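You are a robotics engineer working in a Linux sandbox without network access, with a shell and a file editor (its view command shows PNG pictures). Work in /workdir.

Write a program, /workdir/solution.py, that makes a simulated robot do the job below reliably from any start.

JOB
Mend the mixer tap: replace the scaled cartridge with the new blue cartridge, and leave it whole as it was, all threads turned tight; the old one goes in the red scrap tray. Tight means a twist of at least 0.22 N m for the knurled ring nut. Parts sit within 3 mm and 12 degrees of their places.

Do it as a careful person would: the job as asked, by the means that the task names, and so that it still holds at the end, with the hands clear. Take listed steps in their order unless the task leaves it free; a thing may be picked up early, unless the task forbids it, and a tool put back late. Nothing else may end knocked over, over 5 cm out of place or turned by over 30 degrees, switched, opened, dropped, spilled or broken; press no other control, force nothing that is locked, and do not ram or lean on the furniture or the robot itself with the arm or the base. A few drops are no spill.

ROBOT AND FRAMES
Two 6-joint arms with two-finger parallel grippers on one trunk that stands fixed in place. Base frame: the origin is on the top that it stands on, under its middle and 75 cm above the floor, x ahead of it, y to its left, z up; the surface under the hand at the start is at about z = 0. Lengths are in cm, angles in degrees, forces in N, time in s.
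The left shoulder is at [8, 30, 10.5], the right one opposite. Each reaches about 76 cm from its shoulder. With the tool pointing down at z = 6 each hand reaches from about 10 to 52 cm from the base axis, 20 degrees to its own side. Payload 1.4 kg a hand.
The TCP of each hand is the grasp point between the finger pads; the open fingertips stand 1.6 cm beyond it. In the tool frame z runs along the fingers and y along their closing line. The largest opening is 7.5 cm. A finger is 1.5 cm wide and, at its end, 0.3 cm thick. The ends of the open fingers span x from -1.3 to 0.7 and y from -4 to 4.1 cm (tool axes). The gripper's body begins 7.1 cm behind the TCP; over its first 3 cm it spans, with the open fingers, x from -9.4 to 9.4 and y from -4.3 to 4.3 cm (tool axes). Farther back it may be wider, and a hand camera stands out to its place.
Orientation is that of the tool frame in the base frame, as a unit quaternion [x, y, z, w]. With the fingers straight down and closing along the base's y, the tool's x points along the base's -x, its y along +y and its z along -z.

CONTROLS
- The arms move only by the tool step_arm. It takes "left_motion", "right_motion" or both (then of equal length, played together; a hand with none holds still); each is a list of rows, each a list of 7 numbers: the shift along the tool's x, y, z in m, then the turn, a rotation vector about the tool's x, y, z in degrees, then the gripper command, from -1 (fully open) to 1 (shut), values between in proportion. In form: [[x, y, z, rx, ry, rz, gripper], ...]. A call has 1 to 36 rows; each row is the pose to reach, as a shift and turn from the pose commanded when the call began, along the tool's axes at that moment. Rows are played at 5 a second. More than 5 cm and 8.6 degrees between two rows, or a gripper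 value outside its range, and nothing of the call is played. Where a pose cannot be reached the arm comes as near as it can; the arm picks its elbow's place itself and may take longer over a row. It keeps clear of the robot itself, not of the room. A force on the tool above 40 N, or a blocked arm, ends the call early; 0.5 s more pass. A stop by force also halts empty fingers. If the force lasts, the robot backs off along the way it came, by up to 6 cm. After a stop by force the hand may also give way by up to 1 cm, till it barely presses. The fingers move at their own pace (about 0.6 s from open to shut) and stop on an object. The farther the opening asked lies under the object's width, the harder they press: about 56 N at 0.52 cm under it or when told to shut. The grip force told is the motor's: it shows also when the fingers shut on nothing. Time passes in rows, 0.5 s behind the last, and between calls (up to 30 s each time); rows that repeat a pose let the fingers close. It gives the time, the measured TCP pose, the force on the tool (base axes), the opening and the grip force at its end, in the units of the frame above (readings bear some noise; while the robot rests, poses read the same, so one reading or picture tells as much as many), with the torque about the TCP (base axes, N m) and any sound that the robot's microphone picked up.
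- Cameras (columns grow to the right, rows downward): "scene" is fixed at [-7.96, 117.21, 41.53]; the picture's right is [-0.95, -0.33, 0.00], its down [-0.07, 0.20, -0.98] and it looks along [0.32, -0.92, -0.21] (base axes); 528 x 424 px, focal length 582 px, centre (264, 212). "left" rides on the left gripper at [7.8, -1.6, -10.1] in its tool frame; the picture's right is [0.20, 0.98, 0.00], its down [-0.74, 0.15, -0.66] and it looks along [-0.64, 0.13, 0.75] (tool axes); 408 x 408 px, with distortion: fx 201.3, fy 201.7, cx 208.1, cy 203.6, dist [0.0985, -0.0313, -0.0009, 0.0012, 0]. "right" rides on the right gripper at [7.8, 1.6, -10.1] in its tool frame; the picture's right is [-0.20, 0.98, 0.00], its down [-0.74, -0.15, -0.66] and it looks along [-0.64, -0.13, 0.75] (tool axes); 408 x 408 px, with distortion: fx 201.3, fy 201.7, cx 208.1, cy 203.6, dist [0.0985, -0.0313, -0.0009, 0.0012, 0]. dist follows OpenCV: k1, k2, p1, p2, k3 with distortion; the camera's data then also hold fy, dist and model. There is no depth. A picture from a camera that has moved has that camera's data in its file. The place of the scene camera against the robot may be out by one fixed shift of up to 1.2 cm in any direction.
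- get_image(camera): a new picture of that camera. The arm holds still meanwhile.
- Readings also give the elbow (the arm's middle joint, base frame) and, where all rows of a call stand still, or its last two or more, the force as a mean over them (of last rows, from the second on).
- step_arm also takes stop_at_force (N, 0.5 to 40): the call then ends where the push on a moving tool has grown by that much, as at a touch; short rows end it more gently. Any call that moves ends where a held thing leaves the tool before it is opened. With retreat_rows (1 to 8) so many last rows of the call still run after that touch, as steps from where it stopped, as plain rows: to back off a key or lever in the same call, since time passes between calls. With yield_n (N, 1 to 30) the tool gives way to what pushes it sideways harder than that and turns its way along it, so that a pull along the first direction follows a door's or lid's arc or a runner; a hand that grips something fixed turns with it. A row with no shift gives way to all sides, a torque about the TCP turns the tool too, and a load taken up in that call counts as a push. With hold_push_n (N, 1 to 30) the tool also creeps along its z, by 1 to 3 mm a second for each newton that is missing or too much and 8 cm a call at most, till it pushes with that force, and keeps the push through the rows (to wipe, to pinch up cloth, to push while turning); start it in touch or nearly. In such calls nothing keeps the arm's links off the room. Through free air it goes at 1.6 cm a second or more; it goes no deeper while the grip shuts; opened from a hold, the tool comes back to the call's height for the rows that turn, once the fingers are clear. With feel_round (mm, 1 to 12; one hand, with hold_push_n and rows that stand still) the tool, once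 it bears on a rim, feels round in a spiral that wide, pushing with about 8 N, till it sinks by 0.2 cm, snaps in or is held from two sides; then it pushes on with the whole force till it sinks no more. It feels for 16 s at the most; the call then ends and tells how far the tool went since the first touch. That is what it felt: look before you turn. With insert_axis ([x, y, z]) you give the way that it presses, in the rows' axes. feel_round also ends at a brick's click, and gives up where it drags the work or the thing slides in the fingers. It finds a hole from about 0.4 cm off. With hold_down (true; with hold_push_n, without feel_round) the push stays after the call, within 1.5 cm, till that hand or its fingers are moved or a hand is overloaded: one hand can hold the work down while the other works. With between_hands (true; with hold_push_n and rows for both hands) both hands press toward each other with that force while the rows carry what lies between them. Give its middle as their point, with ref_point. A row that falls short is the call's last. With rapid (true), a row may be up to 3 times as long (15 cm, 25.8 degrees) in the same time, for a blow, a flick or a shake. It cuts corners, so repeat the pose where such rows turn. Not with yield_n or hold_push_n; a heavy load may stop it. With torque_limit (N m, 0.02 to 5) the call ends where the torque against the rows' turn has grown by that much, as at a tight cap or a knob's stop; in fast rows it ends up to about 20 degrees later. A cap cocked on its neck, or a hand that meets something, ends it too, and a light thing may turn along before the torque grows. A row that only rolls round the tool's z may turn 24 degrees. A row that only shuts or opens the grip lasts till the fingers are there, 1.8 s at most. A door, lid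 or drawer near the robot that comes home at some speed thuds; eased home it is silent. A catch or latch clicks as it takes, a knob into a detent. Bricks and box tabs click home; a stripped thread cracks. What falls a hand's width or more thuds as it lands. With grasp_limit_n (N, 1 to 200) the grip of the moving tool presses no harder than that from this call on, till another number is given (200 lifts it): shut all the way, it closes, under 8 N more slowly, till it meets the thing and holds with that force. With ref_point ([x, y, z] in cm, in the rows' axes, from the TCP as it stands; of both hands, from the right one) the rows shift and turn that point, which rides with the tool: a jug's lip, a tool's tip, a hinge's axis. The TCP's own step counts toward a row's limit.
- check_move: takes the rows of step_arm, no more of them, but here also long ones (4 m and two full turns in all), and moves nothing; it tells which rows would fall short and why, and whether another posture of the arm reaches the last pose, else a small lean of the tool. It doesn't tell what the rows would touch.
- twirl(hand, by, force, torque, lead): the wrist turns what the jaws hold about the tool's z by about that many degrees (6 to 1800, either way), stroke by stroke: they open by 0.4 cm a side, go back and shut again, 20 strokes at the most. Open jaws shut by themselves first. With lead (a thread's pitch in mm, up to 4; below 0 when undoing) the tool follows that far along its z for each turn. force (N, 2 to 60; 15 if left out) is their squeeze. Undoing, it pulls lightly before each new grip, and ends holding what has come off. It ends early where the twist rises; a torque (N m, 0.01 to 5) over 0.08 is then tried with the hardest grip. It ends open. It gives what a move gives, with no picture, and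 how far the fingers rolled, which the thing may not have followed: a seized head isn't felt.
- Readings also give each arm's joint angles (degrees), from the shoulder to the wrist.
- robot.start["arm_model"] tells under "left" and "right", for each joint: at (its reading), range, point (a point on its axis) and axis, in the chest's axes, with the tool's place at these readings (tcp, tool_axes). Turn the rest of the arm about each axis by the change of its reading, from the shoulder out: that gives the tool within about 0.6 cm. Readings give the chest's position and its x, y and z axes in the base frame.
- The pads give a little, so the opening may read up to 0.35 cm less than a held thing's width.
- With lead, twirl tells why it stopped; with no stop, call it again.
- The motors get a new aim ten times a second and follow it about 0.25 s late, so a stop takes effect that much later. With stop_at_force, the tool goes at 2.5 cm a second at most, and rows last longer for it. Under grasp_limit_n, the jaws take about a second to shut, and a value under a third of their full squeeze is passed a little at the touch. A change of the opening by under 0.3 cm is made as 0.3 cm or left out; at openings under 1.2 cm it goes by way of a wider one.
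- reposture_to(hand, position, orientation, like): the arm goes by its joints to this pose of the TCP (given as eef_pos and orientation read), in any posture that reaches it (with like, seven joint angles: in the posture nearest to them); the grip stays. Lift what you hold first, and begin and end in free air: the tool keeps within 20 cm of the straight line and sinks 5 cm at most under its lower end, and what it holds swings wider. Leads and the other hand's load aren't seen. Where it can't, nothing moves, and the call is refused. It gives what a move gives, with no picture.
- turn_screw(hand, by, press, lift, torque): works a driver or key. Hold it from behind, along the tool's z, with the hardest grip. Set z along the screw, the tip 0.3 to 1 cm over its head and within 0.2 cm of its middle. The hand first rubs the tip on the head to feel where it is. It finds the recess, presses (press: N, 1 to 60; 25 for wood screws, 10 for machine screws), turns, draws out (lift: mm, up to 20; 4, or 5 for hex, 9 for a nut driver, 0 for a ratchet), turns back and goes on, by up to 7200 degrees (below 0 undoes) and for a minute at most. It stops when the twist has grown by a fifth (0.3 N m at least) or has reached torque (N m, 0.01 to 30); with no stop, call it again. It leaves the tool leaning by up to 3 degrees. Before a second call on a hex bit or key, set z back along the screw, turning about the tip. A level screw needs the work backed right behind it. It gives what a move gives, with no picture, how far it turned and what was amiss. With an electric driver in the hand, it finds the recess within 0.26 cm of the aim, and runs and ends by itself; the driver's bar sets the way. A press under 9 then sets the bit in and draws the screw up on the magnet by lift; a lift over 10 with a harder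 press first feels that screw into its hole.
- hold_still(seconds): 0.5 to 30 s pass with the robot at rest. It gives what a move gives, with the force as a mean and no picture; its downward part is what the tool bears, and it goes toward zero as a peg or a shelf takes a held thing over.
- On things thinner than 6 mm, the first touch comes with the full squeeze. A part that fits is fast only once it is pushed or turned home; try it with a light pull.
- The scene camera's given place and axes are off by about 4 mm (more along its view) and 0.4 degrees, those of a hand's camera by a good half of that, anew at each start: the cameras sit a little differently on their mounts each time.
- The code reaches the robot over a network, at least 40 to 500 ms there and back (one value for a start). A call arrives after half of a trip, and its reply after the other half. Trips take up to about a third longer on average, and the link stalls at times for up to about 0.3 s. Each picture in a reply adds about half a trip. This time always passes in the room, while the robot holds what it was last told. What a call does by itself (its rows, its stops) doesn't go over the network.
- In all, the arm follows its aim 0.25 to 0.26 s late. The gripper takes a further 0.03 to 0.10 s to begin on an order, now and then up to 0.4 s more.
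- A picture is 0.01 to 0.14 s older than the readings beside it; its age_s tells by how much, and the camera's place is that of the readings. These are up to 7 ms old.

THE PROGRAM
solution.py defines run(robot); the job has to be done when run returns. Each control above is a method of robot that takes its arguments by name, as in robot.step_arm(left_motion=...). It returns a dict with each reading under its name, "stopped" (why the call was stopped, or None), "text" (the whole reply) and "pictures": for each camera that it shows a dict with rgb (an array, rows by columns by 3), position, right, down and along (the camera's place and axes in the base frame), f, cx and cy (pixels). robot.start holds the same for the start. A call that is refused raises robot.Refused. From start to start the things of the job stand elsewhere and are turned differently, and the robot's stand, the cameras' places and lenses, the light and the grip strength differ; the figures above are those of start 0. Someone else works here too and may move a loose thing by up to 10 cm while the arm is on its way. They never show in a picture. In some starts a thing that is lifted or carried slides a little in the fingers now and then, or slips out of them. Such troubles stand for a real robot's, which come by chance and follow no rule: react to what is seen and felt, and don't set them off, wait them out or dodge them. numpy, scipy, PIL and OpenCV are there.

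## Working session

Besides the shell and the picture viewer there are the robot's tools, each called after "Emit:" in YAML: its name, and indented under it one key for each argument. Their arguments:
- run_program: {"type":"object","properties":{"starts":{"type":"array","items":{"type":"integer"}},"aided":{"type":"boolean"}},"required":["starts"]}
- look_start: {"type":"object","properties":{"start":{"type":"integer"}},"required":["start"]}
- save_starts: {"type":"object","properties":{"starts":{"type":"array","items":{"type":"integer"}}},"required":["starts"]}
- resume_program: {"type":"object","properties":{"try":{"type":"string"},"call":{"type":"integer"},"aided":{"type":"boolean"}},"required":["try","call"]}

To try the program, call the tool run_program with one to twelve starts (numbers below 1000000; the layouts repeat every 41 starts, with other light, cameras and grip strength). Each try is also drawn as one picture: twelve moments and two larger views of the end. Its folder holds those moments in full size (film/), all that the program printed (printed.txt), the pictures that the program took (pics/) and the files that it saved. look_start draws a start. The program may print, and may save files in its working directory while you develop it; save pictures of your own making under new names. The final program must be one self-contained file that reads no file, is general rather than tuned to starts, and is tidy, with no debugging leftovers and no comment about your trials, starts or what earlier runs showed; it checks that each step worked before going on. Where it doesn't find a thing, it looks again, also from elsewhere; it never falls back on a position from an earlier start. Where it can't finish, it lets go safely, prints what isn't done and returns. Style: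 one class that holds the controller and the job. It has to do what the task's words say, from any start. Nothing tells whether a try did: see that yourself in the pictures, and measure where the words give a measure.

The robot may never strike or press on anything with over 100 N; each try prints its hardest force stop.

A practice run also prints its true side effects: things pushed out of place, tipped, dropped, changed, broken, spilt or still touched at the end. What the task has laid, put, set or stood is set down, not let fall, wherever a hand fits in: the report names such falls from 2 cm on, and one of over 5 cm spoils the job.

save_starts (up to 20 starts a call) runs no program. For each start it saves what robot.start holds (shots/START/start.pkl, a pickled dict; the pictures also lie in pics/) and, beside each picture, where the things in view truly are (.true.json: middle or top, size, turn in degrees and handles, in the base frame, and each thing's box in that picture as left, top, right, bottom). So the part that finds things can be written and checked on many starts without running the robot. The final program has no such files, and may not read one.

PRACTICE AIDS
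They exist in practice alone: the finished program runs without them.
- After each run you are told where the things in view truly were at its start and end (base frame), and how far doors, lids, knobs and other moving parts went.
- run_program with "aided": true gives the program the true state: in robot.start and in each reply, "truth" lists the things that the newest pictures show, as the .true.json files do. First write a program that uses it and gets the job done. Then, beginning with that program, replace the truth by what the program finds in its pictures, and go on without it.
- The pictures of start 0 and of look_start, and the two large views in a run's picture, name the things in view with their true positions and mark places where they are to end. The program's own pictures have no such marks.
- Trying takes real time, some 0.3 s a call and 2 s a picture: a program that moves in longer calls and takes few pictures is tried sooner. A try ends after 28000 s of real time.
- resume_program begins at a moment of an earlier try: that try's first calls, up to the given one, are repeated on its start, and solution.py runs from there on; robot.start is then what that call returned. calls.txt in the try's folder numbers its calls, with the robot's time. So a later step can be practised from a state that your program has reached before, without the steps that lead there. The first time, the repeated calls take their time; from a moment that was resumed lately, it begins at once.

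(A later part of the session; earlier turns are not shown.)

```bash
cd /workdir && wc -l src/*.py && cat src/geo.py
```

```text
  407 src/geo.py
 1169 src/job.py
 1576 total
"""Replaces the cartridge of a mixer tap.

Lengths are in cm and angles in degrees. Poses are 4 x 4 frames. A part's frame has its origin in the
middle of its underside and z up along its axis; the spout, the lever's handle and the key lie toward -y.
"""
from contextlib import suppress
from types import SimpleNamespace

import cv2
import numpy as np
from scipy.optimize import least_squares
from scipy.spatial.transform import Rotation


def square(half, height):
    corners = [(-half, -half, height), (half, -half, height), (half, half, height), (-half, half, height)]
    return list(zip(corners, corners[1:] + corners[:1]))


# Edges that show in a picture: rings (radius, height, rounding), walls (radius, low, high), lines and slabs.
# Solids that hide what lies behind them: tubes (inner, outer, low, high) and boxes (x, y and z ranges).
CARTRIDGE = dict(
    rings=[(1.22, 0.05, 0), (1.23, 3.07, 0), (0.83, 5.38, 0.15)],
    walls=[(1.24, 0.4, 3.1), (0.83, 3.1, 5.3)],
    lines=square(0.42, 6.82) + square(0.42, 5.4) + [(a, (*a[:2], 6.82)) for a, _ in square(0.42, 5.4)],
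    tubes=[(0, 1.23, 0, 3.07), (0, 0.81, 0, 5.38)],
    boxes=[(-0.42, 0.42, -0.42, 0.42, 5, 6.82)])
KEY = [((-0.25, -1.6, 2.4), (0.25, -1.6, 2.4)), ((-0.25, -1.25, 2.95), (0.25, -1.25, 2.95))] + [
    edge for x in (-0.25, 0.25) for edge in (((x, -1.6, 2.4), (x, -1.6, 2.95)), ((x, -1.25, 2.95), (x, -1.6, 2.95)))]
SHAPES = {
    'tap': dict(
        slabs=[(-8.5, 8.5, -10, 7, 0.15, 1.1)],
        rings=[(2.71, 1.63, 0), (2.25, 8.55, 0), (1.59, 9.7, 0), (1.26, 9.72, 0), (1.65, 8.55, 0)],
        walls=[(1.65, 8.5, 9.7)],
        tubes=[(0, 2.2, 0, 8.5), (1.3, 1.6, 8.4, 9.7)], boxes=[(-1.2, 1.2, -10.7, -2.3, 3, 7.2)]),
    'old cartridge': CARTRIDGE,
    'new cartridge': dict(CARTRIDGE, lines=CARTRIDGE['lines'] + KEY,
                          boxes=CARTRIDGE['boxes'] + [(-0.24, 0.24, -1.6, 0, 2.4, 2.95)]),
    'nut': dict(
        rings=[(2.0, 0.1, 0), (1.99, 1.29, 0), (0.95, 1.38, 0)], walls=[(2.0, 0, 1.35)],
        tubes=[(1.65, 1.97, 0, 1.3), (0.97, 1.97, 1.0, 1.33)]),
    'dome': dict(
        rings=[(2.31, 0.0, 0), (2.32, 2.21, 0.58), (0.96, 2.3, 0)], walls=[(2.32, 0, 1.6)],
        tubes=[(2.05, 2.29, 0, 1.6), (0.97, 2.1, 1.5, 2.0), (0.97, 1.7, 1.9, 2.18)]),
    'collar': dict(
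        rings=[(1.32, 0.06, 0), (1.32, 0.9, 0), (0.9, 0.87, 0), (0.9, 0.1, 0)], walls=[(1.32, 0, 0.9)],
        tubes=[(0.93, 1.3, 0, 0.87)]),
    'lever': dict(
        rings=[(1.9, 0.1, 0), (1.6, 2.38, 0)], walls=[(1.9, 0, 1.6)],
        lines=[((x, -1.9, 2.2), (0.8 * x, -7.15, 1.9)) for x in (-1.0, 1.0)] + [((-0.5, -7.55, 1.9), (0.5, -7.55, 1.9))],
        tubes=[(0, 1.88, 0, 1.6), (0, 1.59, 0, 2.38)], boxes=[(-0.75, 0.75, -7.5, 0, 1.7, 1.9)]),
    'plate': dict(slabs=[(-8.5, 8.5, -8.5, 8.5, 0.15, 1.1)]),
    'board': dict(slabs=[(-11, 11, -12, 12, 0.1, 1.1)]),
    'tray': dict(lines=square(7.5, 2.2)),
    'fingers': dict(lines=[
        ((x0, side * (3.75 + y0), z0), (x1, side * (3.75 + y1), z1)) for side in (-1, 1)
        for x0, y0, z0, x1, y1, z1 in ((0.47, 0.03, 1.56, -0.77, -0.03, 1.34), (-0.77, -0.03, 1.34, -5.36, 0.26, -3.6),
                                       (0.56, 0.32, 1.26, 0.54, 0.77, -1.2), (0.54, 0.77, -1.2, 0.53, 1.79, -3.59))]),
}
# The dome's wall mirrors what it stands on: its lower edge fades, and the rim of its shoulder shows instead.
SHAPES['standing dome'] = dict(SHAPES['dome'], rings=[(2.3, 1.8, 0), (2.3, 2.21, 0.58), (0.93, 2.3, 0)], walls=[])
SHAPES['inverted dome'] = dict(rings=[(2.3, 0, 0), (2.1, 0, 0), (0.96, 2.2, 0)], tubes=[(2.13, 2.28, 0, 1.6)])
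SHAPES['inverted nut'] = dict(SHAPES['nut'], rings=SHAPES['nut']['rings'] + [(1.68, 0, 0), (0.95, 1.1, 0)])
SHAPES['inverted lever'] = dict(SHAPES['lever'], rings=[(1.9, 0, 0)], lines=square(0.45, 0) + [
    ((*a[:2], 1.65), (*b[:2], 1.65)) for a, b in SHAPES['lever']['lines']])
SHAPES['lying new cartridge'] = CARTRIDGE

# Flat things by their size and by their tint: ranges of log(red / blue) and log(red / green).
SLABS = {'plate': ((17, 17), (-0.7, -0.18), (-0.45, -0.12)),
         'board': ((22, 24), (0.28, 0.75), (0.06, 0.35)),
         'tray': ((15, 15), (0.6, 3.0), (0.55, 3.0))}

DOWN = np.diag([-1.0, 1.0, -1.0])
UP = np.array([0.0, 0.0, 1.0])


def turn(vector):
    """Rotation matrix of a rotation vector."""
    return cv2.Rodrigues(np.radians(np.asarray(vector, float)))[0]


def frame(place=(0, 0, 0), axes=np.eye(3)):
    result = np.eye(4)
    result[:3, :3], result[:3, 3] = axes, place
    return result


def upright(place, yaw=0.0):
    return frame(place, turn(UP * yaw))


def raised(pose, height, yaw=0.0):
    """The pose moved along and turned about its own z."""
    return pose @ upright(UP * height, yaw)


def nudge(step):
    """Frame of a shift and a rotation vector."""
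    return frame(step[:3], turn(step[3:]))


def step_of(move):
    return np.r_[move[:3, 3], Rotation.from_matrix(move[:3, :3]).as_rotvec(degrees=True)]


def inv(pose):
    return frame(-pose[:3, :3].T @ pose[:3, 3], pose[:3, :3].T)


def carry(pose, points):
    return np.asarray(points, float) @ pose[:3, :3].T + pose[:3, 3]


def yaw_of(pose):
    return np.degrees(np.arctan2(pose[1, 0] - pose[0, 1], pose[0, 0] + pose[1, 1]))


def tilt_of(pose):
    return np.degrees(np.arccos(np.clip(pose[2, 2], -1, 1)))


def bearing_of(vector):
    return np.degrees(np.arctan2(vector[1], vector[0]))


def wrap(angle):
    return (angle + 180.0) % 360.0 - 180.0


def norm(vector):
    return float(np.linalg.norm(vector))


def forward(model, joints):
    """The tool's pose at these joint angles, and its Jacobian."""
    axes, shift, lines = np.eye(3), np.zeros(3), []
    for axis, point, angle in zip(model.axis, model.point, joints - model.at):
        at = axes @ point + shift
        lines.append((axes @ axis, at))
        axes = axes @ turn(axis * angle)
        shift = at - axes @ point
    pose = frame(shift, axes) @ model.tool
    spins, points = np.moveaxis(np.array(lines), 1, 0)
    return pose, np.vstack([np.cross(spins, pose[:3, 3] - points).T, spins.T])


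def solve(model, pose):
    """Joint angles that give this pose of the tool, or None."""
    joints = model.at.copy()
    bearing = bearing_of(pose[:3, 3] - model.point[0])
    joints[0] += bearing * model.axis[0, 2]
    joints[5] += wrap(yaw_of(pose[:3, :3] @ DOWN) - bearing) * model.axis[5, 2]
    for _ in range(25):
        now, jacobian = forward(model, joints)
        error = np.r_[pose[:3, 3] - now[:3, 3], cv2.Rodrigues(pose[:3, :3] @ now[:3, :3].T)[0].ravel()]
        if np.abs(error).max() < 3e-4:
            return joints
        change = np.degrees(np.linalg.solve(jacobian.T @ jacobian + 1e-6 * np.eye(6), jacobian.T @ error))
        joints += change * min(1.0, 25 / np.abs(change).max())
    return None


def project(pic, points):
    """Pixels of points that are given in the base frame."""
    local = carry(inv(pic.pose), points)
    depth = np.maximum(local[..., 2], 0.5)
    x, y = local[..., 0] / depth, local[..., 1] / depth
    spread = np.minimum(x * x + y * y, 2.2)
    k1, k2, p1, p2, k3 = pic.dist
    gain = 1 + spread * (k1 + spread * (k2 + spread * k3))
    return np.stack([x * gain + 2 * p1 * x * y + p2 * (spread + 2 * x * x),
                     y * gain + 2 * p2 * x * y + p1 * (spread + 2 * y * y)], -1) * pic.focal + pic.centre


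def sample(image, pixels):
    grid = np.float32(pixels if pixels.ndim == 3 else pixels[:, None])
    values = cv2.remap(image, grid, None, cv2.INTER_LINEAR, borderMode=cv2.BORDER_REPLICATE)
    return values if pixels.ndim == 3 else values[:, 0]


def tint(pic, points):
    """Log of red over blue and of red over green at these points; the gripper's body gives the grey."""
    grey = pic.rgb[-63:-8, 130:290].mean((0, 1))
    colour = np.log((sample(cv2.GaussianBlur(pic.rgb, (0, 0), 1.0), project(pic, points)) + 2) / (grey + 2))
    return colour[..., 0] - colour[..., 2], colour[..., 0] - colour[..., 1]


def outline(shape, eye):
    """Points on a shape's edges as they are seen from eye, and the tangents there."""
    found = []
    bearing, distance = np.arctan2(eye[1], eye[0]), np.hypot(eye[0], eye[1])
    for radius, height, rounding in shape.get('rings', ()):
        theta = np.linspace(0, 2 * np.pi, int(16 + 18 * radius), endpoint=False)
        radial = np.c_[np.cos(theta), np.sin(theta), 0 * theta]
        points, keep = radial * (radius - rounding) + UP * (height - rounding), theta >= 0
        if rounding:
            across, above = ((eye - points) * radial).sum(1), eye[2] - points[:, 2]
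            slope = np.arctan2(above, across) - np.arccos(np.minimum(rounding / np.hypot(above, across), 1))
            points = points + rounding * (radial * np.cos(slope)[:, None] + UP * np.sin(slope)[:, None])
            keep = slope > 0
        found.append((points[keep], np.cross(UP, radial)[keep]))
    for radius, low, high in shape.get('walls', ()):
        heights = np.arange(low + 0.15, high - 0.1, 0.2)[:, None]
        for side in (-1, 1) if distance > radius else ():
            theta = bearing + side * np.arccos(radius / distance)
            found.append((radius * np.array([np.cos(theta), np.sin(theta), 0]) + UP * heights, UP + 0 * heights))
    lines = list(shape.get('lines', ()))
    for x0, x1, y0, y1, low, high in shape.get('slabs', ()):
        corners = np.array([[x0, y0], [x1, y0], [x1, y1], [x0, y1]])
        for a, b in zip(corners, np.roll(corners, -1, 0)):
            height = low if (eye[:2] - a) @ [b[1] - a[1], a[0] - b[0]] > 0 else high
            lines.append(((*a, height), (*b, height)))
    for a, b in np.array(lines, float):
        length = norm(b - a)
        share = np.linspace(0, 1, int(min(length / 0.2, 8 + 2 * length)) + 3)[1:-1, None]
        found.append((a + share * (b - a), (b - a) / length + 0 * share))
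    return [np.concatenate(column) for column in zip(*found)]


def inside(shape, points, margin):
    """Which points lie in the shape's solids, grown by margin."""
    x, y, z = np.moveaxis(points, -1, 0)
    radius, hit = np.hypot(x, y), np.zeros(x.shape, bool)
    for inner, outer, low, high in shape.get('tubes', ()):
        hit |= ((radius > inner - margin) | (inner == 0)) & (radius < outer + margin) & (z > low - margin) & (z < high + margin)
    for x0, x1, y0, y1, low, high in shape.get('boxes', ()):
        hit |= (x > x0 - margin) & (x < x1 + margin) & (y > y0 - margin) & (y < y1 + margin) & (z > low - margin) & (z < high + margin)
    return hit


def in_gripper(points, opening, margin):
    """Which points, given in the tool's frame, lie in a finger or in the gripper's body, grown by margin."""
    x, y, z = np.moveaxis(points, -1, 0)
    back, out = 1.56 - z, np.abs(y) - opening / 2
    finger = ((back > -margin) & (out > -margin) & (out < 0.3 + margin + 0.2 * back + 0.25 * np.maximum(back - 2.7, 0))
              & (x < 0.55 + margin) & (x > -0.6 - margin - 0.95 * np.minimum(back, 6)))
    return finger & (back < 9) | (z < -5.5) & (x < 1.2) & (x > -9.4) & (np.abs(y) < 8)


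def visible(pic, points, own=(), others=()):
    """Which points are in the picture and hidden neither by the gripper nor by a (name, pose) pair."""
    toward = pic.pose[:3, 3] - points
    distance = np.linalg.norm(toward, axis=1)[:, None]
    toward = toward / distance
    pixels = project(pic, points)
    clear = (pixels > 4).all(1) & (pixels < np.array(pic.rgb.shape[1::-1]) - 5).all(1)
    near = pic.pose[:3, 3] - np.minimum(np.arange(6, 17, 0.25), distance)[..., None] * toward[:, None]
    clear &= ~in_gripper(carry(inv(pic.tool), near), pic.opening, 0.12).any(1)
    if own or others:
        rays = points[:, None] + np.r_[np.arange(0.1, 3, 0.1), np.arange(3, 22, 0.35)][:, None] * toward[:, None]
        for group, margin in ((own, -0.03), (others, 0.15)):
            for name, pose in group:
                clear &= ~inside(SHAPES[name], carry(inv(pose), rays), margin).any(1)
    return clear


def seen_edges(pic, stack, pose, others=()):
    """Visible edge points and their tangents, in the pose's frame, of shapes stacked as {name: height}."""
    own = [(name, raised(pose, height)) for name, height in stack.items()]
    found = []
    for (name, at), height in zip(own, stack.values()):
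        points, tangents = outline(SHAPES[name], carry(inv(at), pic.pose[:3, 3]))
        keep = visible(pic, carry(at, points), own, others) | (name == 'fingers')
        found.append((points[keep] + UP * height, tangents[keep]))
    return [np.concatenate(column) for column in zip(*found)]


def pixels_and_normals(pic, pose, points, tangents):
    pixels = project(pic, carry(pose, points))
    along = project(pic, carry(pose, points + 0.01 * tangents)) - pixels
    return pixels, along @ [[0, 1], [-1, 0]] / (np.linalg.norm(along, axis=1)[:, None] + 1e-9)


def nearest_edges(pic, pixels, normals, reach):
    """How far along each normal the likeliest edge lies, and how clear it is, from 0 to 1."""
    offsets = np.arange(-2 * np.ceil(reach) - 4, 2 * np.ceil(reach) + 5) / 2
    across, along = pixels[:, None] + offsets[:, None] * normals[:, None], (normals @ [[0, 1], [-1, 0]])[:, None]
    colour = sum(sample(pic.rgb, across + k * along) for k in (-1.2, 0, 1.2)) / 3
    slope = np.linalg.norm(colour[:, 3:] - colour[:, :-3], axis=2)
    before, peak, after = slope[:, :-2], slope[:, 1:-1], slope[:, 2:]
    offsets = (offsets[4:-1] + offsets[1:-4]) / 2
    strength = peak / (3 * np.sqrt((colour[:, 4:-1] + colour[:, 1:-4]).mean(2) / 2 + 8))
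    clarity = np.where((peak >= before) & (peak > after), strength ** 2 / (strength ** 2 + 0.25), 0)
    best = np.arange(len(pixels)), (clarity * np.sqrt(strength) * np.exp(-0.5 * (offsets / (0.6 * reach)) ** 2)).argmax(1)
    refined = offsets + np.clip(0.25 * (before - after) / np.minimum(before - 2 * peak + after, -1e-4), -0.5, 0.5)
    return refined[best], clarity[best]


def edge_maps(rgb):
    """How clear an edge each pixel has across each of eight directions."""
    tone = cv2.GaussianBlur(np.sqrt(rgb + 8), (0, 0), 0.8)
    dx, dy = cv2.Sobel(tone, -1, 1, 0) / 8, cv2.Sobel(tone, -1, 0, 1) / 8
    xx, xy, yy = (dx * dx).sum(2), (dx * dy).sum(2), (dy * dy).sum(2)
    maps = []
    for theta in np.arange(8) * np.pi / 8:
        power = np.float32(xx * np.cos(theta) ** 2 + xy * np.sin(2 * theta) + yy * np.sin(theta) ** 2)
        clarity = power ** 2 / (xx + yy + 0.12) ** 2
        maps.append(clarity - 0.7 * cv2.blur(clarity, (9, 9)))
    return np.array(maps)


def best_shift(pic, pixels, normals, reach):
    """The shift of an outline, up to reach pixels, that lays it best on the picture's edges, and its score."""
    steps = np.arange(-reach, reach + 1)
    kinds = np.round(np.arctan2(normals[:, 1], normals[:, 0]) * 8 / np.pi).astype(int) % 8
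    columns, rows = (np.clip(np.round(pixels[:, k, None]).astype(int) + steps, 0, pic.rgb.shape[1 - k] - 1) for k in (0, 1))
    scores = pic.edges[kinds[:, None, None], rows[:, :, None], columns[:, None, :]].mean(0)
    scores *= 1 - 0.1 * (steps[:, None] ** 2 + steps ** 2) / (reach + 1) ** 2
    row, column = np.unravel_index(scores.argmax(), scores.shape)
    return np.array([steps[column], steps[row]]), float(scores.max())


def match(pic, stack, guess, spread, centre=np.eye(4), others=(), search=0, reaches=(3, 2, 1.5, 1.5)):
    """Fits the pose of a stack of shapes to a picture, starting from a guess with the given spread.

    The spread holds for shifts along and turns about the axes of centre, a frame within the stack.
    Gives the pose, the share of its edges that the picture bears out, by how many edge points the picture
    speaks for it rather than against it (the weakest direction counts most), and the fit's information matrix.
    """
    prior = np.diag(np.asarray(spread, float) ** -2)
    state, pose = np.zeros(6), guess
    for stage, reach in enumerate((1.5,) * bool(search) + tuple(reaches)):
        points, tangents = seen_edges(pic, stack, pose, others)
        if len(points) < 12:
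            return SimpleNamespace(pose=guess, support=0.0, score=0.0,
                                   count=0,  #DBG
                                   information=prior)
        pixels, normals = pixels_and_normals(pic, pose, points, tangents)
        if search and not stage:
            gaps, clarity = normals @ best_shift(pic, pixels, normals, search)[0], np.ones(len(points))
        else:
            gaps, clarity = nearest_edges(pic, pixels, normals, reach)
        moved = [project(pic, carry(pose @ centre @ nudge(step) @ inv(centre), points)) for step in 0.01 * np.eye(6)]
        slopes = np.array([((there - pixels) * normals).sum(1) for there in moved]).T / 0.01
        noise, change = max(0.3, reach / 5), np.zeros(6)
        for softness in (8, 4, 2, 1.5, 1.5, 1.5):
            weights = clarity / (1 + ((gaps - slopes @ change) / (noise * softness)) ** 2) ** 2 / (6 * noise ** 2)
            if search and not stage:
                weights = clarity
            information = slopes.T * weights @ slopes + prior
            change = np.linalg.solve(information, slopes.T * weights @ gaps - prior @ state)
        state += change
        pose = guess @ centre @ nudge(state) @ inv(centre)
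    gaps = gaps - slopes @ change
    evidence = np.linalg.eigvalsh(normals.T * (clarity * np.exp(-0.5 * gaps ** 2) - 0.4) @ normals)
    return SimpleNamespace(pose=pose, support=float(np.mean((np.abs(gaps) < 0.75) & (clarity > 0.3))),
                           count=len(points),  #DBG
                           score=float(evidence @ [1.5, 0.5]), information=information)


def match_all(pics, stack, pose, centre, others):
    """Fits one pose to several pictures. Gives it, and the fit to each picture."""
    for _ in range(3):
        fits = [match(pic, stack, pose, (0.3, 0.3, 0.3, 2, 2, 2), centre, others, 4) for pic in pics]
        good = [fit for fit in fits if fit.support > 0.45]
        if len(good) < 2:
            break
        weights = [np.linalg.inv(np.linalg.inv(fit.information) + np.diag([0.08] * 3 + [0.5] * 3) ** 2) for fit in good]
        pulls = [weight @ step_of(inv(pose @ centre) @ fit.pose @ centre) for weight, fit in zip(weights, good)]
        pose = pose @ centre @ nudge(np.linalg.solve(sum(weights), sum(pulls))) @ inv(centre)
    return pose, fits


def find_slab(pic, name, others=()):
    """Looks for a flat thing by its tint and size. Gives its middle as a pose, and a score up to 1."""
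    size, warm_range, red_range = SLABS[name]
    cell = 0.75
    grid = np.stack(np.meshgrid(np.arange(0, 60, cell), np.arange(-55, 72, cell), [1.1], indexing='ij'), -1)[:, :, 0]
    warm, red = tint(pic, grid)
    like = (warm > warm_range[0]) & (warm < warm_range[1]) & (red > red_range[0]) & (red < red_range[1])
    known = visible(pic, grid.reshape(-1, 3), others=others).reshape(like.shape)
    votes = np.float32(np.where(like, 1, -1) * known)
    offsets = np.stack(np.meshgrid(*[np.arange(-26, 27) * cell] * 2, indexing='ij'), -1)
    best = (-1.0, None)
    for yaw in range(-180, 0, 3):
        beyond = (np.abs(offsets @ turn(UP * yaw)[:2, :2]) - np.array(size) / 2).max(-1)
        inner, band = beyond < 0, (beyond >= 0) & (beyond < 2)
        scores = cv2.filter2D(votes, -1, np.float32(inner / inner.sum() - band / band.sum()), borderType=cv2.BORDER_CONSTANT) / 2
        if scores.max() > best[0]:
            best = float(scores.max()), upright(grid.reshape(-1, 3)[scores.argmax()] * [1, 1, 0], yaw)
    return best[1], best[0]


def odd_spots(pic, height, others):
    """Places at this height where the picture differs from its wider surroundings, the clearest first."""
    tone = np.uint8(np.sqrt(cv2.GaussianBlur(pic.rgb, (0, 0), 1.0) + 8) * 15)
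    oddness = cv2.GaussianBlur(np.linalg.norm(np.float32(tone) - cv2.medianBlur(tone, 45), axis=2), (0, 0), 3.0)
    grid = np.stack(np.meshgrid(np.arange(-6.0, 48), np.arange(-44.0, 76), [height]), -1).reshape(-1, 3)
    grid = grid[np.linalg.norm(grid - pic.pose[:3, 3], axis=1) < 46]
    grid = grid[visible(pic, grid, others=others)]
    values, spots = sample(oddness, project(pic, grid)) if len(grid) else np.zeros(0), []
    for index in np.argsort(-values)[:(values > 20).sum()]:
        if all(norm(grid[index] - spot) > 3.2 for spot in spots):
            spots.append(grid[index])
    return spots


def key_turn(pic, pose):
    """By how much the new cartridge is turned from this pose, going by its pale key. None if the key does not show."""
    key = np.array([(x, y, z) for x in (-0.16, 0, 0.16) for y, z in ((-1.6, 2.55), (-1.6, 2.8), (-1.45, 2.95))])
    yaws = np.arange(-180, 180, 2)
    points = np.concatenate([carry(raised(pose, 0, yaw), key) for yaw in yaws])
    shown = visible(pic, points, [('old cartridge', pose)]).reshape(len(yaws), -1)
    paleness = np.log(sample(pic.rgb, project(pic, points)).min(1) + 8).reshape(shown.shape)
    contrast = paleness - np.maximum(np.roll(paleness, 12, 0), np.roll(paleness, -12, 0))
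    scores = (contrast * shown).mean(1)
    return yaws[scores.argmax()] if scores.max() > 0.28 else None
```

```bash
cd /workdir && sed -n 1,420p src/job.py
```

```text
def part(radius, height, seat, entry, rim, guided, width, hold, squeeze, past=0.0, push=0.0, press=None, keyed=False, snaps=False):
    """What the job knows of a part.

    seat: its height on the tap; entry: the height it must clear; rim: how far above its seat the close fit begins;
    guided: how far above its seat it must stay upright;
    width, hold, squeeze: its width at the grip, the grip's height on it and the grip's force in N;
    past: how near its seat it is once past every rim; push: the force in N that it is put on with;
    press: the opening of the fingers for pressing it home from above.
    """
    return SimpleNamespace(**locals())


PARTS = {
    'old cartridge': part(1.25, 6.82, 6.7, 9.7, 3.0, 3.3, 1.6, 5.15, 200),
    'new cartridge': part(1.25, 6.82, 6.7, 9.7, 3.0, 3.8, 1.6, 5.15, 200, 0.2, 12, 0.0, keyed=True),
    'nut': part(2.0, 1.38, 8.77, 13.55, 2.3, 2.3, 3.9, 1.85, 200, 0.85, 7),
    'dome': part(2.3, 2.25, 8.55, 13.55, 1.65, 2.0, 4.5, 1.85, 35, 0.7, 15, 2.4, snaps=True),
    'collar': part(1.33, 0.9, 10.78, 13.55, 1.3, 1.5, 2.55, 1.88, 15, 0.3, 7, 2.0),
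    'lever': part(1.9, 2.38, 12.0, 13.55, 1.55, 2.3, 3.7, 1.85, 200, 0.6, 20, 1.0, keyed=True, snaps=True),
}
JOINTS = [0, 1, 3, 4, 5, 6]
CLEAR = 18.0
FINGERTIP = 1.56
TOUCH = 7.0
PITCH = 0.15
WAIST = frame(UP * 10)
BOARD_TOP, TRAY_FLOOR = 1.1, 0.4
LEAN, QUARTER = 36.0, 88.0
LEAFLET, WALL = 46.5, -44.0


def pinch(height, azimuth, lean=0.0):
    """The tool's pose with the middle of its pads at about this height over the origin."""
    return upright(UP * (height + abs(lean) / 200), azimuth) @ frame(axes=turn([0, -lean, 0]) @ DOWN) @ frame([0.1, 0, -1])


def grip_on(name, azimuth, lean=0.0):
    """The tool's pose in a part's frame when it grips that part."""
    return pinch(PARTS[name].hold - 1, azimuth, lean)


def attitude(pose):
    return ('standing', 'lying', 'inverted')[round(tilt_of(pose) / 90)]


def shape_of(name, pose):
    """The stack of shapes that a part shows when it rests on something in this pose."""
    special = f'{attitude(pose)} {name}'
    return {special if special in SHAPES else name: 0.0}


def rests_of(name):
    """The poses in which a part can rest on level ground, over the place where it is gripped."""
    spec = PARTS[name]
    rests = [np.eye(4)] + [frame([-side * (spec.hold - 0.8), 0, spec.radius], turn([0, 90 * side, 0]) @ turn(UP * 7 * side))
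                           for side in ((1, -1) if name == 'lever' else (1,))]
    return rests + [frame(UP * spec.height, turn([0, 180, 0]))] * (f'inverted {name}' in SHAPES)


def middle_of(name, pose):
    return carry(pose, [0, -2.8 * (name == 'lever'), PARTS[name].height / 2])


def slant_of(name, pose):
    """By how much a pose is tilted from the nearest way that the part can rest on level ground."""
    return min(np.degrees(np.arccos(np.clip(rest[2, :3] @ pose[2, :3], -1, 1))) if name == 'lever'
               else abs(tilt_of(pose) - tilt_of(rest)) for rest in rests_of(name))


def tilts(*angles):
    """No tilt, and tilts by these angles all the way round."""
    return [np.eye(4)] + [frame(axes=turn(turn(UP * way) @ [angle, 0, 0])) for angle in angles for way in range(0, 360, 45)]


def footing(name, pose):
    """The frame on the ground under the place where a part is gripped, and the part's rest in that frame.

    For a fallen part, the frame's x is the direction that has to be turned upward.
    """
    spec, tilt, across = PARTS[name], tilt_of(pose), np.cross(UP, pose[:3, 2])
    gripped = carry(pose, UP * (spec.hold - 0.8))
    pose = frame(gripped, turn(across / (norm(across) + 1e-9) * (90 * round(tilt / 90) - tilt))) @ frame(-gripped) @ pose
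    ground = {'standing': levelled(pose), 'lying': upright(gripped - UP * spec.radius, bearing_of(pose[:3, 2])),
              'inverted': upright(carry(pose, UP * spec.height), bearing_of(pose[:3, 0]))}[attitude(pose)]
    return ground, inv(ground) @ pose


def pad_height(name, rest):
    """How high above the ground a part is gripped that rests this way."""
    spec = PARTS[name]
    return {'standing': spec.hold - 1, 'lying': 1.05, 'inverted': min(spec.height - 0.53, 1.6)}[attitude(rest)]


def turning_grips(name, rest):
    """The tool's poses in a fallen part's footing, before and after the quarter turn that rights it."""
    spec, before = PARTS[name], pinch(pad_height(name, rest), 0, -LEAN)
    low, high = (spec.radius, spec.hold - 0.8) if 'cartridge' in name else (pad_height(name, rest), spec.radius)
    return [before, frame(UP * high, turn([0, -QUARTER, 0])) @ frame(-UP * low) @ before]


def by_key(name, pic, pose):
    """The pose of a part; that of the new cartridge is turned to where the picture shows its key."""
    yaw = key_turn(pic, pose) if name == 'new cartridge' and attitude(pose) == 'standing' else None
    return raised(pose, 0, yaw) if yaw and abs(yaw) > 4 else pose


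def crowding(points, tool, opening):
    """A cost for how many of the points lie in or close to the hand."""
    local = carry(inv(tool), points[np.abs(points[:, :2] - tool[:2, 3]).max(1) < 18])
    camera = (local[:, 2] < -6.5) & (local[:, 0] > 0) & (local[:, 0] < 11) & (np.abs(local[:, 1]) < 4.5)
    return 25 * np.sqrt((in_gripper(local, opening, 0.3) | camera).sum()) + 2 * np.sqrt(in_gripper(local, opening, 1.0).sum())


def azimuth_of(tool):
    return yaw_of(tool[:3, :3] @ DOWN)


def above(pose, height):
    return frame(UP * height) @ pose


def at_height(pose, height):
    return frame([*pose[:2, 3], height], pose[:3, :3])


def levelled(pose, height=0.0):
    """The pose stood upright, and raised by height."""
    return upright(pose[:3, 3] + UP * height, yaw_of(pose))


class TapRepair:
    """The controller of the two arms, and the job. A step that fails raises RuntimeError."""

    def __init__(self, robot):
        self.robot, self.reading = robot, robot.start
        self.fitted = {'tap': 0.0}
        self.fitted.update((name, PARTS[name].seat) for name in ('old cartridge', 'nut', 'dome', 'collar', 'lever'))
        self.loose, self.astray, self.tried_grips = {}, set(), []
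        self.heard, self.twists = set(), [0.1] * 3
        self.holding = self.held = self.first_held = self.held_rest = None
        self.arms = {hand: self.prepare_arm(hand) for hand in ('right', 'left')}

    # Readings and pictures

    def prepare_arm(self, hand):
        given, chest = self.robot.start['arm_model'][hand], np.array(self.robot.start['chest position'])
        axis = np.array(given['axis'])[JOINTS]
        model = SimpleNamespace(
            at=np.array(given['at'])[JOINTS], range=np.array(given['range'])[JOINTS],
            axis=axis / np.linalg.norm(axis, axis=1)[:, None], point=np.array(given['point'])[JOINTS] + chest,
            tool=frame(given['tcp'] + chest, Rotation.from_matrix(np.transpose(given['tool_axes'])).as_matrix()))
        arm = self.arm = SimpleNamespace(hand=hand, model=model, base=model.point[0] * [1, 1, 0], offset=np.zeros(6),
                                         bias=np.zeros(6), grip=-1.0, table=0.0, drag=0.0, pictures=[], places={},
                                         mount_support=0.0, in_step=True, calibrated=False)
        arm.command = self.joints()
        first = self.robot.start['pictures'][hand]
        arm.mount = arm.given_mount = inv(forward(model, arm.command)[0]) @ self.camera_pose(first)
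        self.fit_mount(self.picture(first))
        return arm

    def read(self, key):
        return np.array(self.reading[f'{self.arm.hand}_{key}'], float)

    def joints(self):
        return solve(self.arm.model, frame(self.read('eef_pos'), Rotation.from_quat(self.read('orientation')).as_matrix()))

    def pose_at(self, joints):
        """Where the tool truly is when the joints read these angles."""
        return forward(self.arm.model, joints + self.arm.offset)[0]

    def tool(self):
        return self.pose_at(self.joints())

    @staticmethod
    def camera_pose(data):
        axes = np.transpose([data['right'], data['down'], data['along']])
        return frame(data['position'], Rotation.from_matrix(axes).as_matrix())

    def picture(self, data=None):
        arm = self.arm
        data = data or self.robot.get_image(camera=arm.hand)['pictures'][arm.hand]
        pic = SimpleNamespace(rgb=np.float32(data['rgb']), focal=np.array([data['f'], data.get('fy', data['f'])]),
                              centre=np.array([data['cx'], data['cy']]), dist=data.get('dist', np.zeros(5)),
                              opening=float(self.read('grip_width')),
                              joints=solve(arm.model, self.camera_pose(data) @ inv(arm.given_mount)))
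        pic.edges = edge_maps(pic.rgb)
        arm.pictures = arm.pictures[-7:] + [pic]
        return self.placed(pic)

    def placed(self, pic):
        pic.tool = self.pose_at(pic.joints)
        pic.pose = pic.tool @ self.arm.mount
        return pic

    def fit_mount(self, pic):
        """Corrects the camera's place on the hand by the outline of the open fingers."""
        arm = self.arm
        fit = match(pic, {'fingers': 0.0}, pic.tool, [0.3] * 6, arm.mount, reaches=(12, 8, 5, 3, 2, 1.5))
        if fit.support > max(arm.mount_support + 0.1, 0.5):
            arm.mount, arm.mount_support = inv(fit.pose) @ pic.pose, fit.support
        note('mount', arm.hand, arm.mount[:3, 3], fit.support)  #DBG
        self.placed(pic)

    # Motion

    def joints_for(self, pose, margin=2.0):
        """The readings at which the tool truly has this pose, or None if it is out of reach."""
        model = self.arm.model
        joints = solve(model, pose)
        if joints is not None:
            joints = joints - self.arm.offset
            if (joints > model.range[:, 0] + margin).all() and (joints < model.range[:, 1] - margin).all():
                return joints
        return None

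    def leaned(self, pose):
        """The readings for this pose, with the tool leaning outward as little as its reach demands."""
        across = np.cross(pose[:3, 3] - self.arm.base, UP)
        for lean in np.r_[0:10, 10:62:2]:
            joints = self.joints_for(frame(pose[:3, 3], turn(across / norm(across) * lean) @ pose[:3, :3]))
            if joints is not None:
                return joints
        raise RuntimeError('a place is out of reach')

    def line(self, start, end):
        step = step_of(inv(start) @ end)
        count = int(max(norm(step[:3]) / 1.5, norm(step[3:]) / 20)) + 1
        return [self.leaned(start @ nudge(step * k / count)) for k in range(1, count + 1)]

    def play(self, path, pace=3.0, swing=8.0, **options):
        """Moves through a list of joint readings, by at most pace and swing in a row. Tells what stopped it."""
        arm, rows = self.arm, []
        last = arm.command
        for joints in path:
            joints = np.clip(joints + arm.bias, arm.model.range[:, 0] + 0.4, arm.model.range[:, 1] - 0.4)
            count = 1
            while True:
                between = np.linspace(last, joints, count + 1)
                poses = [forward(arm.model, each)[0] for each in between]
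                steps = [step_of(inv(a) @ b) for a, b in zip(poses, poses[1:])]
                excess = max(max(norm(step[:3]) / pace, norm(step[3:]) / swing) for step in steps)
                if excess <= 1:
                    break
                count = int(np.ceil(count * excess))
            rows += zip(between[1:], poses[1:])
            last = joints
        rows.append(rows[-1])
        while rows:
            origin = inv(forward(arm.model, arm.command)[0])
            steps = [step_of(origin @ pose) for _, pose in rows[:36]]
            steps = steps[:next((k for k, step in enumerate(steps) if norm(step[3:]) > 171), 36)]
            motion = [[*map(float, step[:3] / 100), *map(float, step[3:]), arm.grip] for step in steps]
            self.reading = self.robot.step_arm(**{f'{arm.hand}_motion': motion}, **options)
            arm.command, rows = rows[len(steps) - 1][0], rows[len(steps):]
            text, stopped = self.reading['text'], self.reading['stopped']
            trace(self, len(steps))  #DBG
            self.heard.update(sound for sound in ('snap', 'pop') if sound in text)
            if stopped or 'out of reach' in text or 'commanded pose is now' in text:
                arm.command, arm.bias, arm.in_step, rows = self.joints(), np.zeros(6), False, []
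            if self.holding and self.read('grip_width') < PARTS[self.holding].width - 0.8:
                self.lose_hold()
        return stopped

    def aimed(self):
        """The pose that the tool is meant to have."""
        return self.pose_at(self.arm.command - self.arm.bias)

    def glide(self, goal, **options):
        """Moves the tool in a straight line."""
        return self.play(self.line(self.aimed(), goal), **options)

    def get_in_step(self):
        """After a stop, makes the robot's commanded pose and the program's agree again. Needs free air."""
        arm = self.arm
        joints = self.joints()
        with suppress(self.robot.Refused):
            self.reading = self.robot.reposture_to(hand=arm.hand, position=self.read('eef_pos').tolist(),
                                                   orientation=self.read('orientation').tolist(),
                                                   like=self.read('joint angles').tolist())
            arm.command, arm.bias, arm.in_step = joints, np.zeros(6), True

    def at_arms_length(self, pose):
        """The pose, moved out from the arm's base as far as is needed to raise the hand there."""
        outward = (pose[:3, 3] - self.arm.base) * [1, 1, 0]
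        return frame(outward * max(14 / norm(outward) - 1, 0)) @ pose

    def overhead(self, pose):
        return self.at_arms_length(at_height(pose, max(pose[2, 3], CLEAR)))

    def travel(self, goal, opening=None):
        """Moves the tool by way of a height that clears everything on the table."""
        if not self.arm.in_step:
            self.glide(self.overhead(self.tool()))
            self.get_in_step()
        here = self.tool()
        self.arm.bias = np.zeros(6)
        if opening is not None:
            self.arm.grip = max(-1.0, 1 - 2 * opening / 7.5)
        start, end = self.overhead(here), self.overhead(goal)
        rise, top = self.line(here, start), self.leaned(end)
        count = int(np.abs(top - rise[-1]).max() / 20) + 1
        over = [self.pose_at(joints) for joints in np.linspace(rise[-1], top, count + 1)[1:-1]]
        over = [self.leaned(self.overhead(pose)) for pose in over]
        if self.play(rise + rise[-1:] + over + [top, top] + self.line(end, goal)):
            raise RuntimeError('the arm was stopped on its way')

    def trim(self, goal, gain=0.7):
        """Shifts the commands against the joints' friction, by how far the tool rests from goal."""
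        self.arm.bias = np.clip(self.arm.bias + gain * (self.leaned(goal) - self.joints()), -2.0, 2.0)

    def settle(self, goal, within=0.08):
        self.glide(goal, pace=1.0)
        for _ in range(4):
            error = step_of(inv(self.pose_at(self.leaned(goal))) @ self.tool())
            if norm(error[:3]) < within and norm(error[3:]) < 0.7:
                break
            self.trim(goal)
            self.play([self.leaned(goal)])

    def stay(self, rows=3, **options):
        self.play([self.arm.command - self.arm.bias] * rows, **options)

    def view(self, point, height=25.0, back=7.0, azimuth=0.0):
        """Takes a picture of a spot on the table from above."""
        outward = point - self.arm.base
        distance = norm(outward[:2])
        back = np.clip(back, distance - 32, distance - 17) if height > 22 else back
        pose = self.at_arms_length(upright([*point[:2], height], bearing_of(outward) + azimuth) @ frame([-back, 0, 0], DOWN))
        pose[:2, 3] = min(pose[0, 3], LEAFLET - 5), max(pose[1, 3], WALL + 13)
        self.travel(pose, opening=None if self.holding else 7.5)
        return self.picture()

    def rest(self):
        """Takes the hand up and to its own side."""
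        self.travel(upright(self.arm.base + UP * 24, 25 * (self.arm.hand == 'left')) @ frame([18, 0, 0], DOWN), opening=7.5)

    # Finding things

    def in_hand(self, pic):
        return [(self.holding, pic.tool @ self.held)] if self.holding else []

    def on_tap(self):
        tap = self.arm.places.get('plate')
        return [] if tap is None else [(name, raised(tap, height)) for name, height in self.fitted.items()]

    def stack_of(self, slab):
        return self.fitted if slab == 'plate' else {slab: 0.0}

    def find_flat(self, slab):
        """Searches the table for the tap's plate, the board or the tray. Gives the picture and the fit."""
        arm = self.arm
        hints = sorted((find_slab(self.placed(pic), slab) for pic in arm.pictures), key=lambda hint: -hint[1])
        spots = [pose[:3, 3] for pose, score in hints[:1] if score > 0.28]
        spots += [arm.places[slab][:3, 3]] if slab in arm.places else []
        spots += [carry(upright(arm.base, -np.sign(arm.base[1]) * bearing), [reach, 0, 0])
                  for reach in (32, 45) for bearing in (40, 5, 65) + (-25,) * (arm.hand == 'left')]
        for spot in spots:
            for _ in range(2):
                pic = self.view(spot)
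                rough, score = find_slab(pic, slab, self.in_hand(pic))
                note('slab', slab, rough[:2, 3], yaw_of(rough), score)  #DBG
                if score < 0.28 or norm(rough[:2, 3] - spot[:2]) < 6:
                    break
                spot = rough[:3, 3]
            if score > 0.35:
                doubt = (2, 2, 0.3, 0.6, 0.6, 6) if arm.offset.any() else (2, 2, 2, 4, 4, 6)
                flat = match(pic, {slab: 0.0}, above(rough, arm.table), doubt, others=self.in_hand(pic), reaches=(14, 9, 6, 3)).pose
                shift = frame([0, 1.5 * (slab == 'plate'), 0])
                fits = [match(pic, self.stack_of(slab), raised(flat, 0, yaw) @ shift, doubt, WAIST, self.in_hand(pic),
                              reaches=(4, 3, 2, 1.5) if slab == 'plate' else (9, 5, 3, 2)) for yaw in (0, 90, 180, 270)]
                fit = max(fits, key=lambda each: each.support)
                note('fits', [round(each.support, 2) for each in fits], fit.pose[:3, 3], yaw_of(fit.pose))  #DBG
                show(pic, self.stack_of(slab), fit, self.in_hand(pic))  #DBG
                if fit.support > 0.45:
                    arm.places[slab] = fit.pose
                    return pic, fit
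        raise RuntimeError(f'the {slab} was not found')

    def calibrate(self):
        """Finds the tap and, from several views of it, how far the joints' readings are off."""
        arm = self.arm
        pic, fit = self.find_flat('plate')
        guess = np.r_[np.zeros(6), fit.pose[:2, 3], 0, yaw_of(fit.pose)]
        spread = np.array([1.5, 1.5, 1.5, 4, 4, 4, 10, 10, 0.4, 20])
        views, state = [], guess

        def misfit(values):
            tap = inv(upright(values[6:9], values[9]) @ WAIST)
            errors = [weight @ step_of(tap @ forward(arm.model, joints + values[:6])[0] @ seen @ WAIST)
                      for joints, seen, weight in views]
            return np.concatenate(errors + [(values - guess) / spread])

        for stance in ((21, 4, -50), (19, 3, -100), (19, 3, 0), (19, 3, 100), (20, 4, 50), (18, -1, 0), None):
            if fit.support > 0.5:
                noise = np.linalg.inv(fit.information) + np.diag([0.04] * 3 + [0.1] * 3) ** 2
                views.append((pic.joints, inv(pic.tool) @ fit.pose, np.linalg.cholesky(np.linalg.inv(noise)).T))
                state = least_squares(misfit, state, loss='cauchy', f_scale=3).x
                arm.offset, arm.table, arm.places['plate'] = state[:6], state[8], upright(state[6:9], state[9])
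                note('calib', state, np.percentile(np.abs(misfit(state)), [85, 100]), fit.support)  #DBG
            if stance:
                pic = self.view(arm.places['plate'][:3, 3], *stance)
                fit = match(pic, self.fitted, arm.places['plate'], (1, 1, 1, 2, 2, 4), WAIST, search=22,
                            reaches=(7, 5, 3, 2, 1.5, 1.5))
                show(pic, self.fitted, fit)  #DBG
        if len(views) < 5 or np.percentile(np.abs(misfit(state)), 85) > 4:
            raise RuntimeError('the views of the tap do not agree')
        arm.calibrated = True

    def track(self, slab, pic):
        """Updates the place of the tap, the board or the tray from a picture. Tells if it is still there."""
        guess = at_height(levelled(self.arm.places[slab]), self.arm.table)
        for search in (6, 25):
            fit = match(pic, self.stack_of(slab), guess, (0.6, 0.6, 0.2, 0.2, 0.2, 2), WAIST, self.in_hand(pic), search)
            if fit.support > 0.55:
                break
        note('track', slab, step_of(inv(guess @ WAIST) @ fit.pose @ WAIST), 'support', fit.support, fit.count)  #DBG
        show(pic, self.stack_of(slab), fit, self.in_hand(pic))  #DBG
        if fit.support > 0.45:
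```

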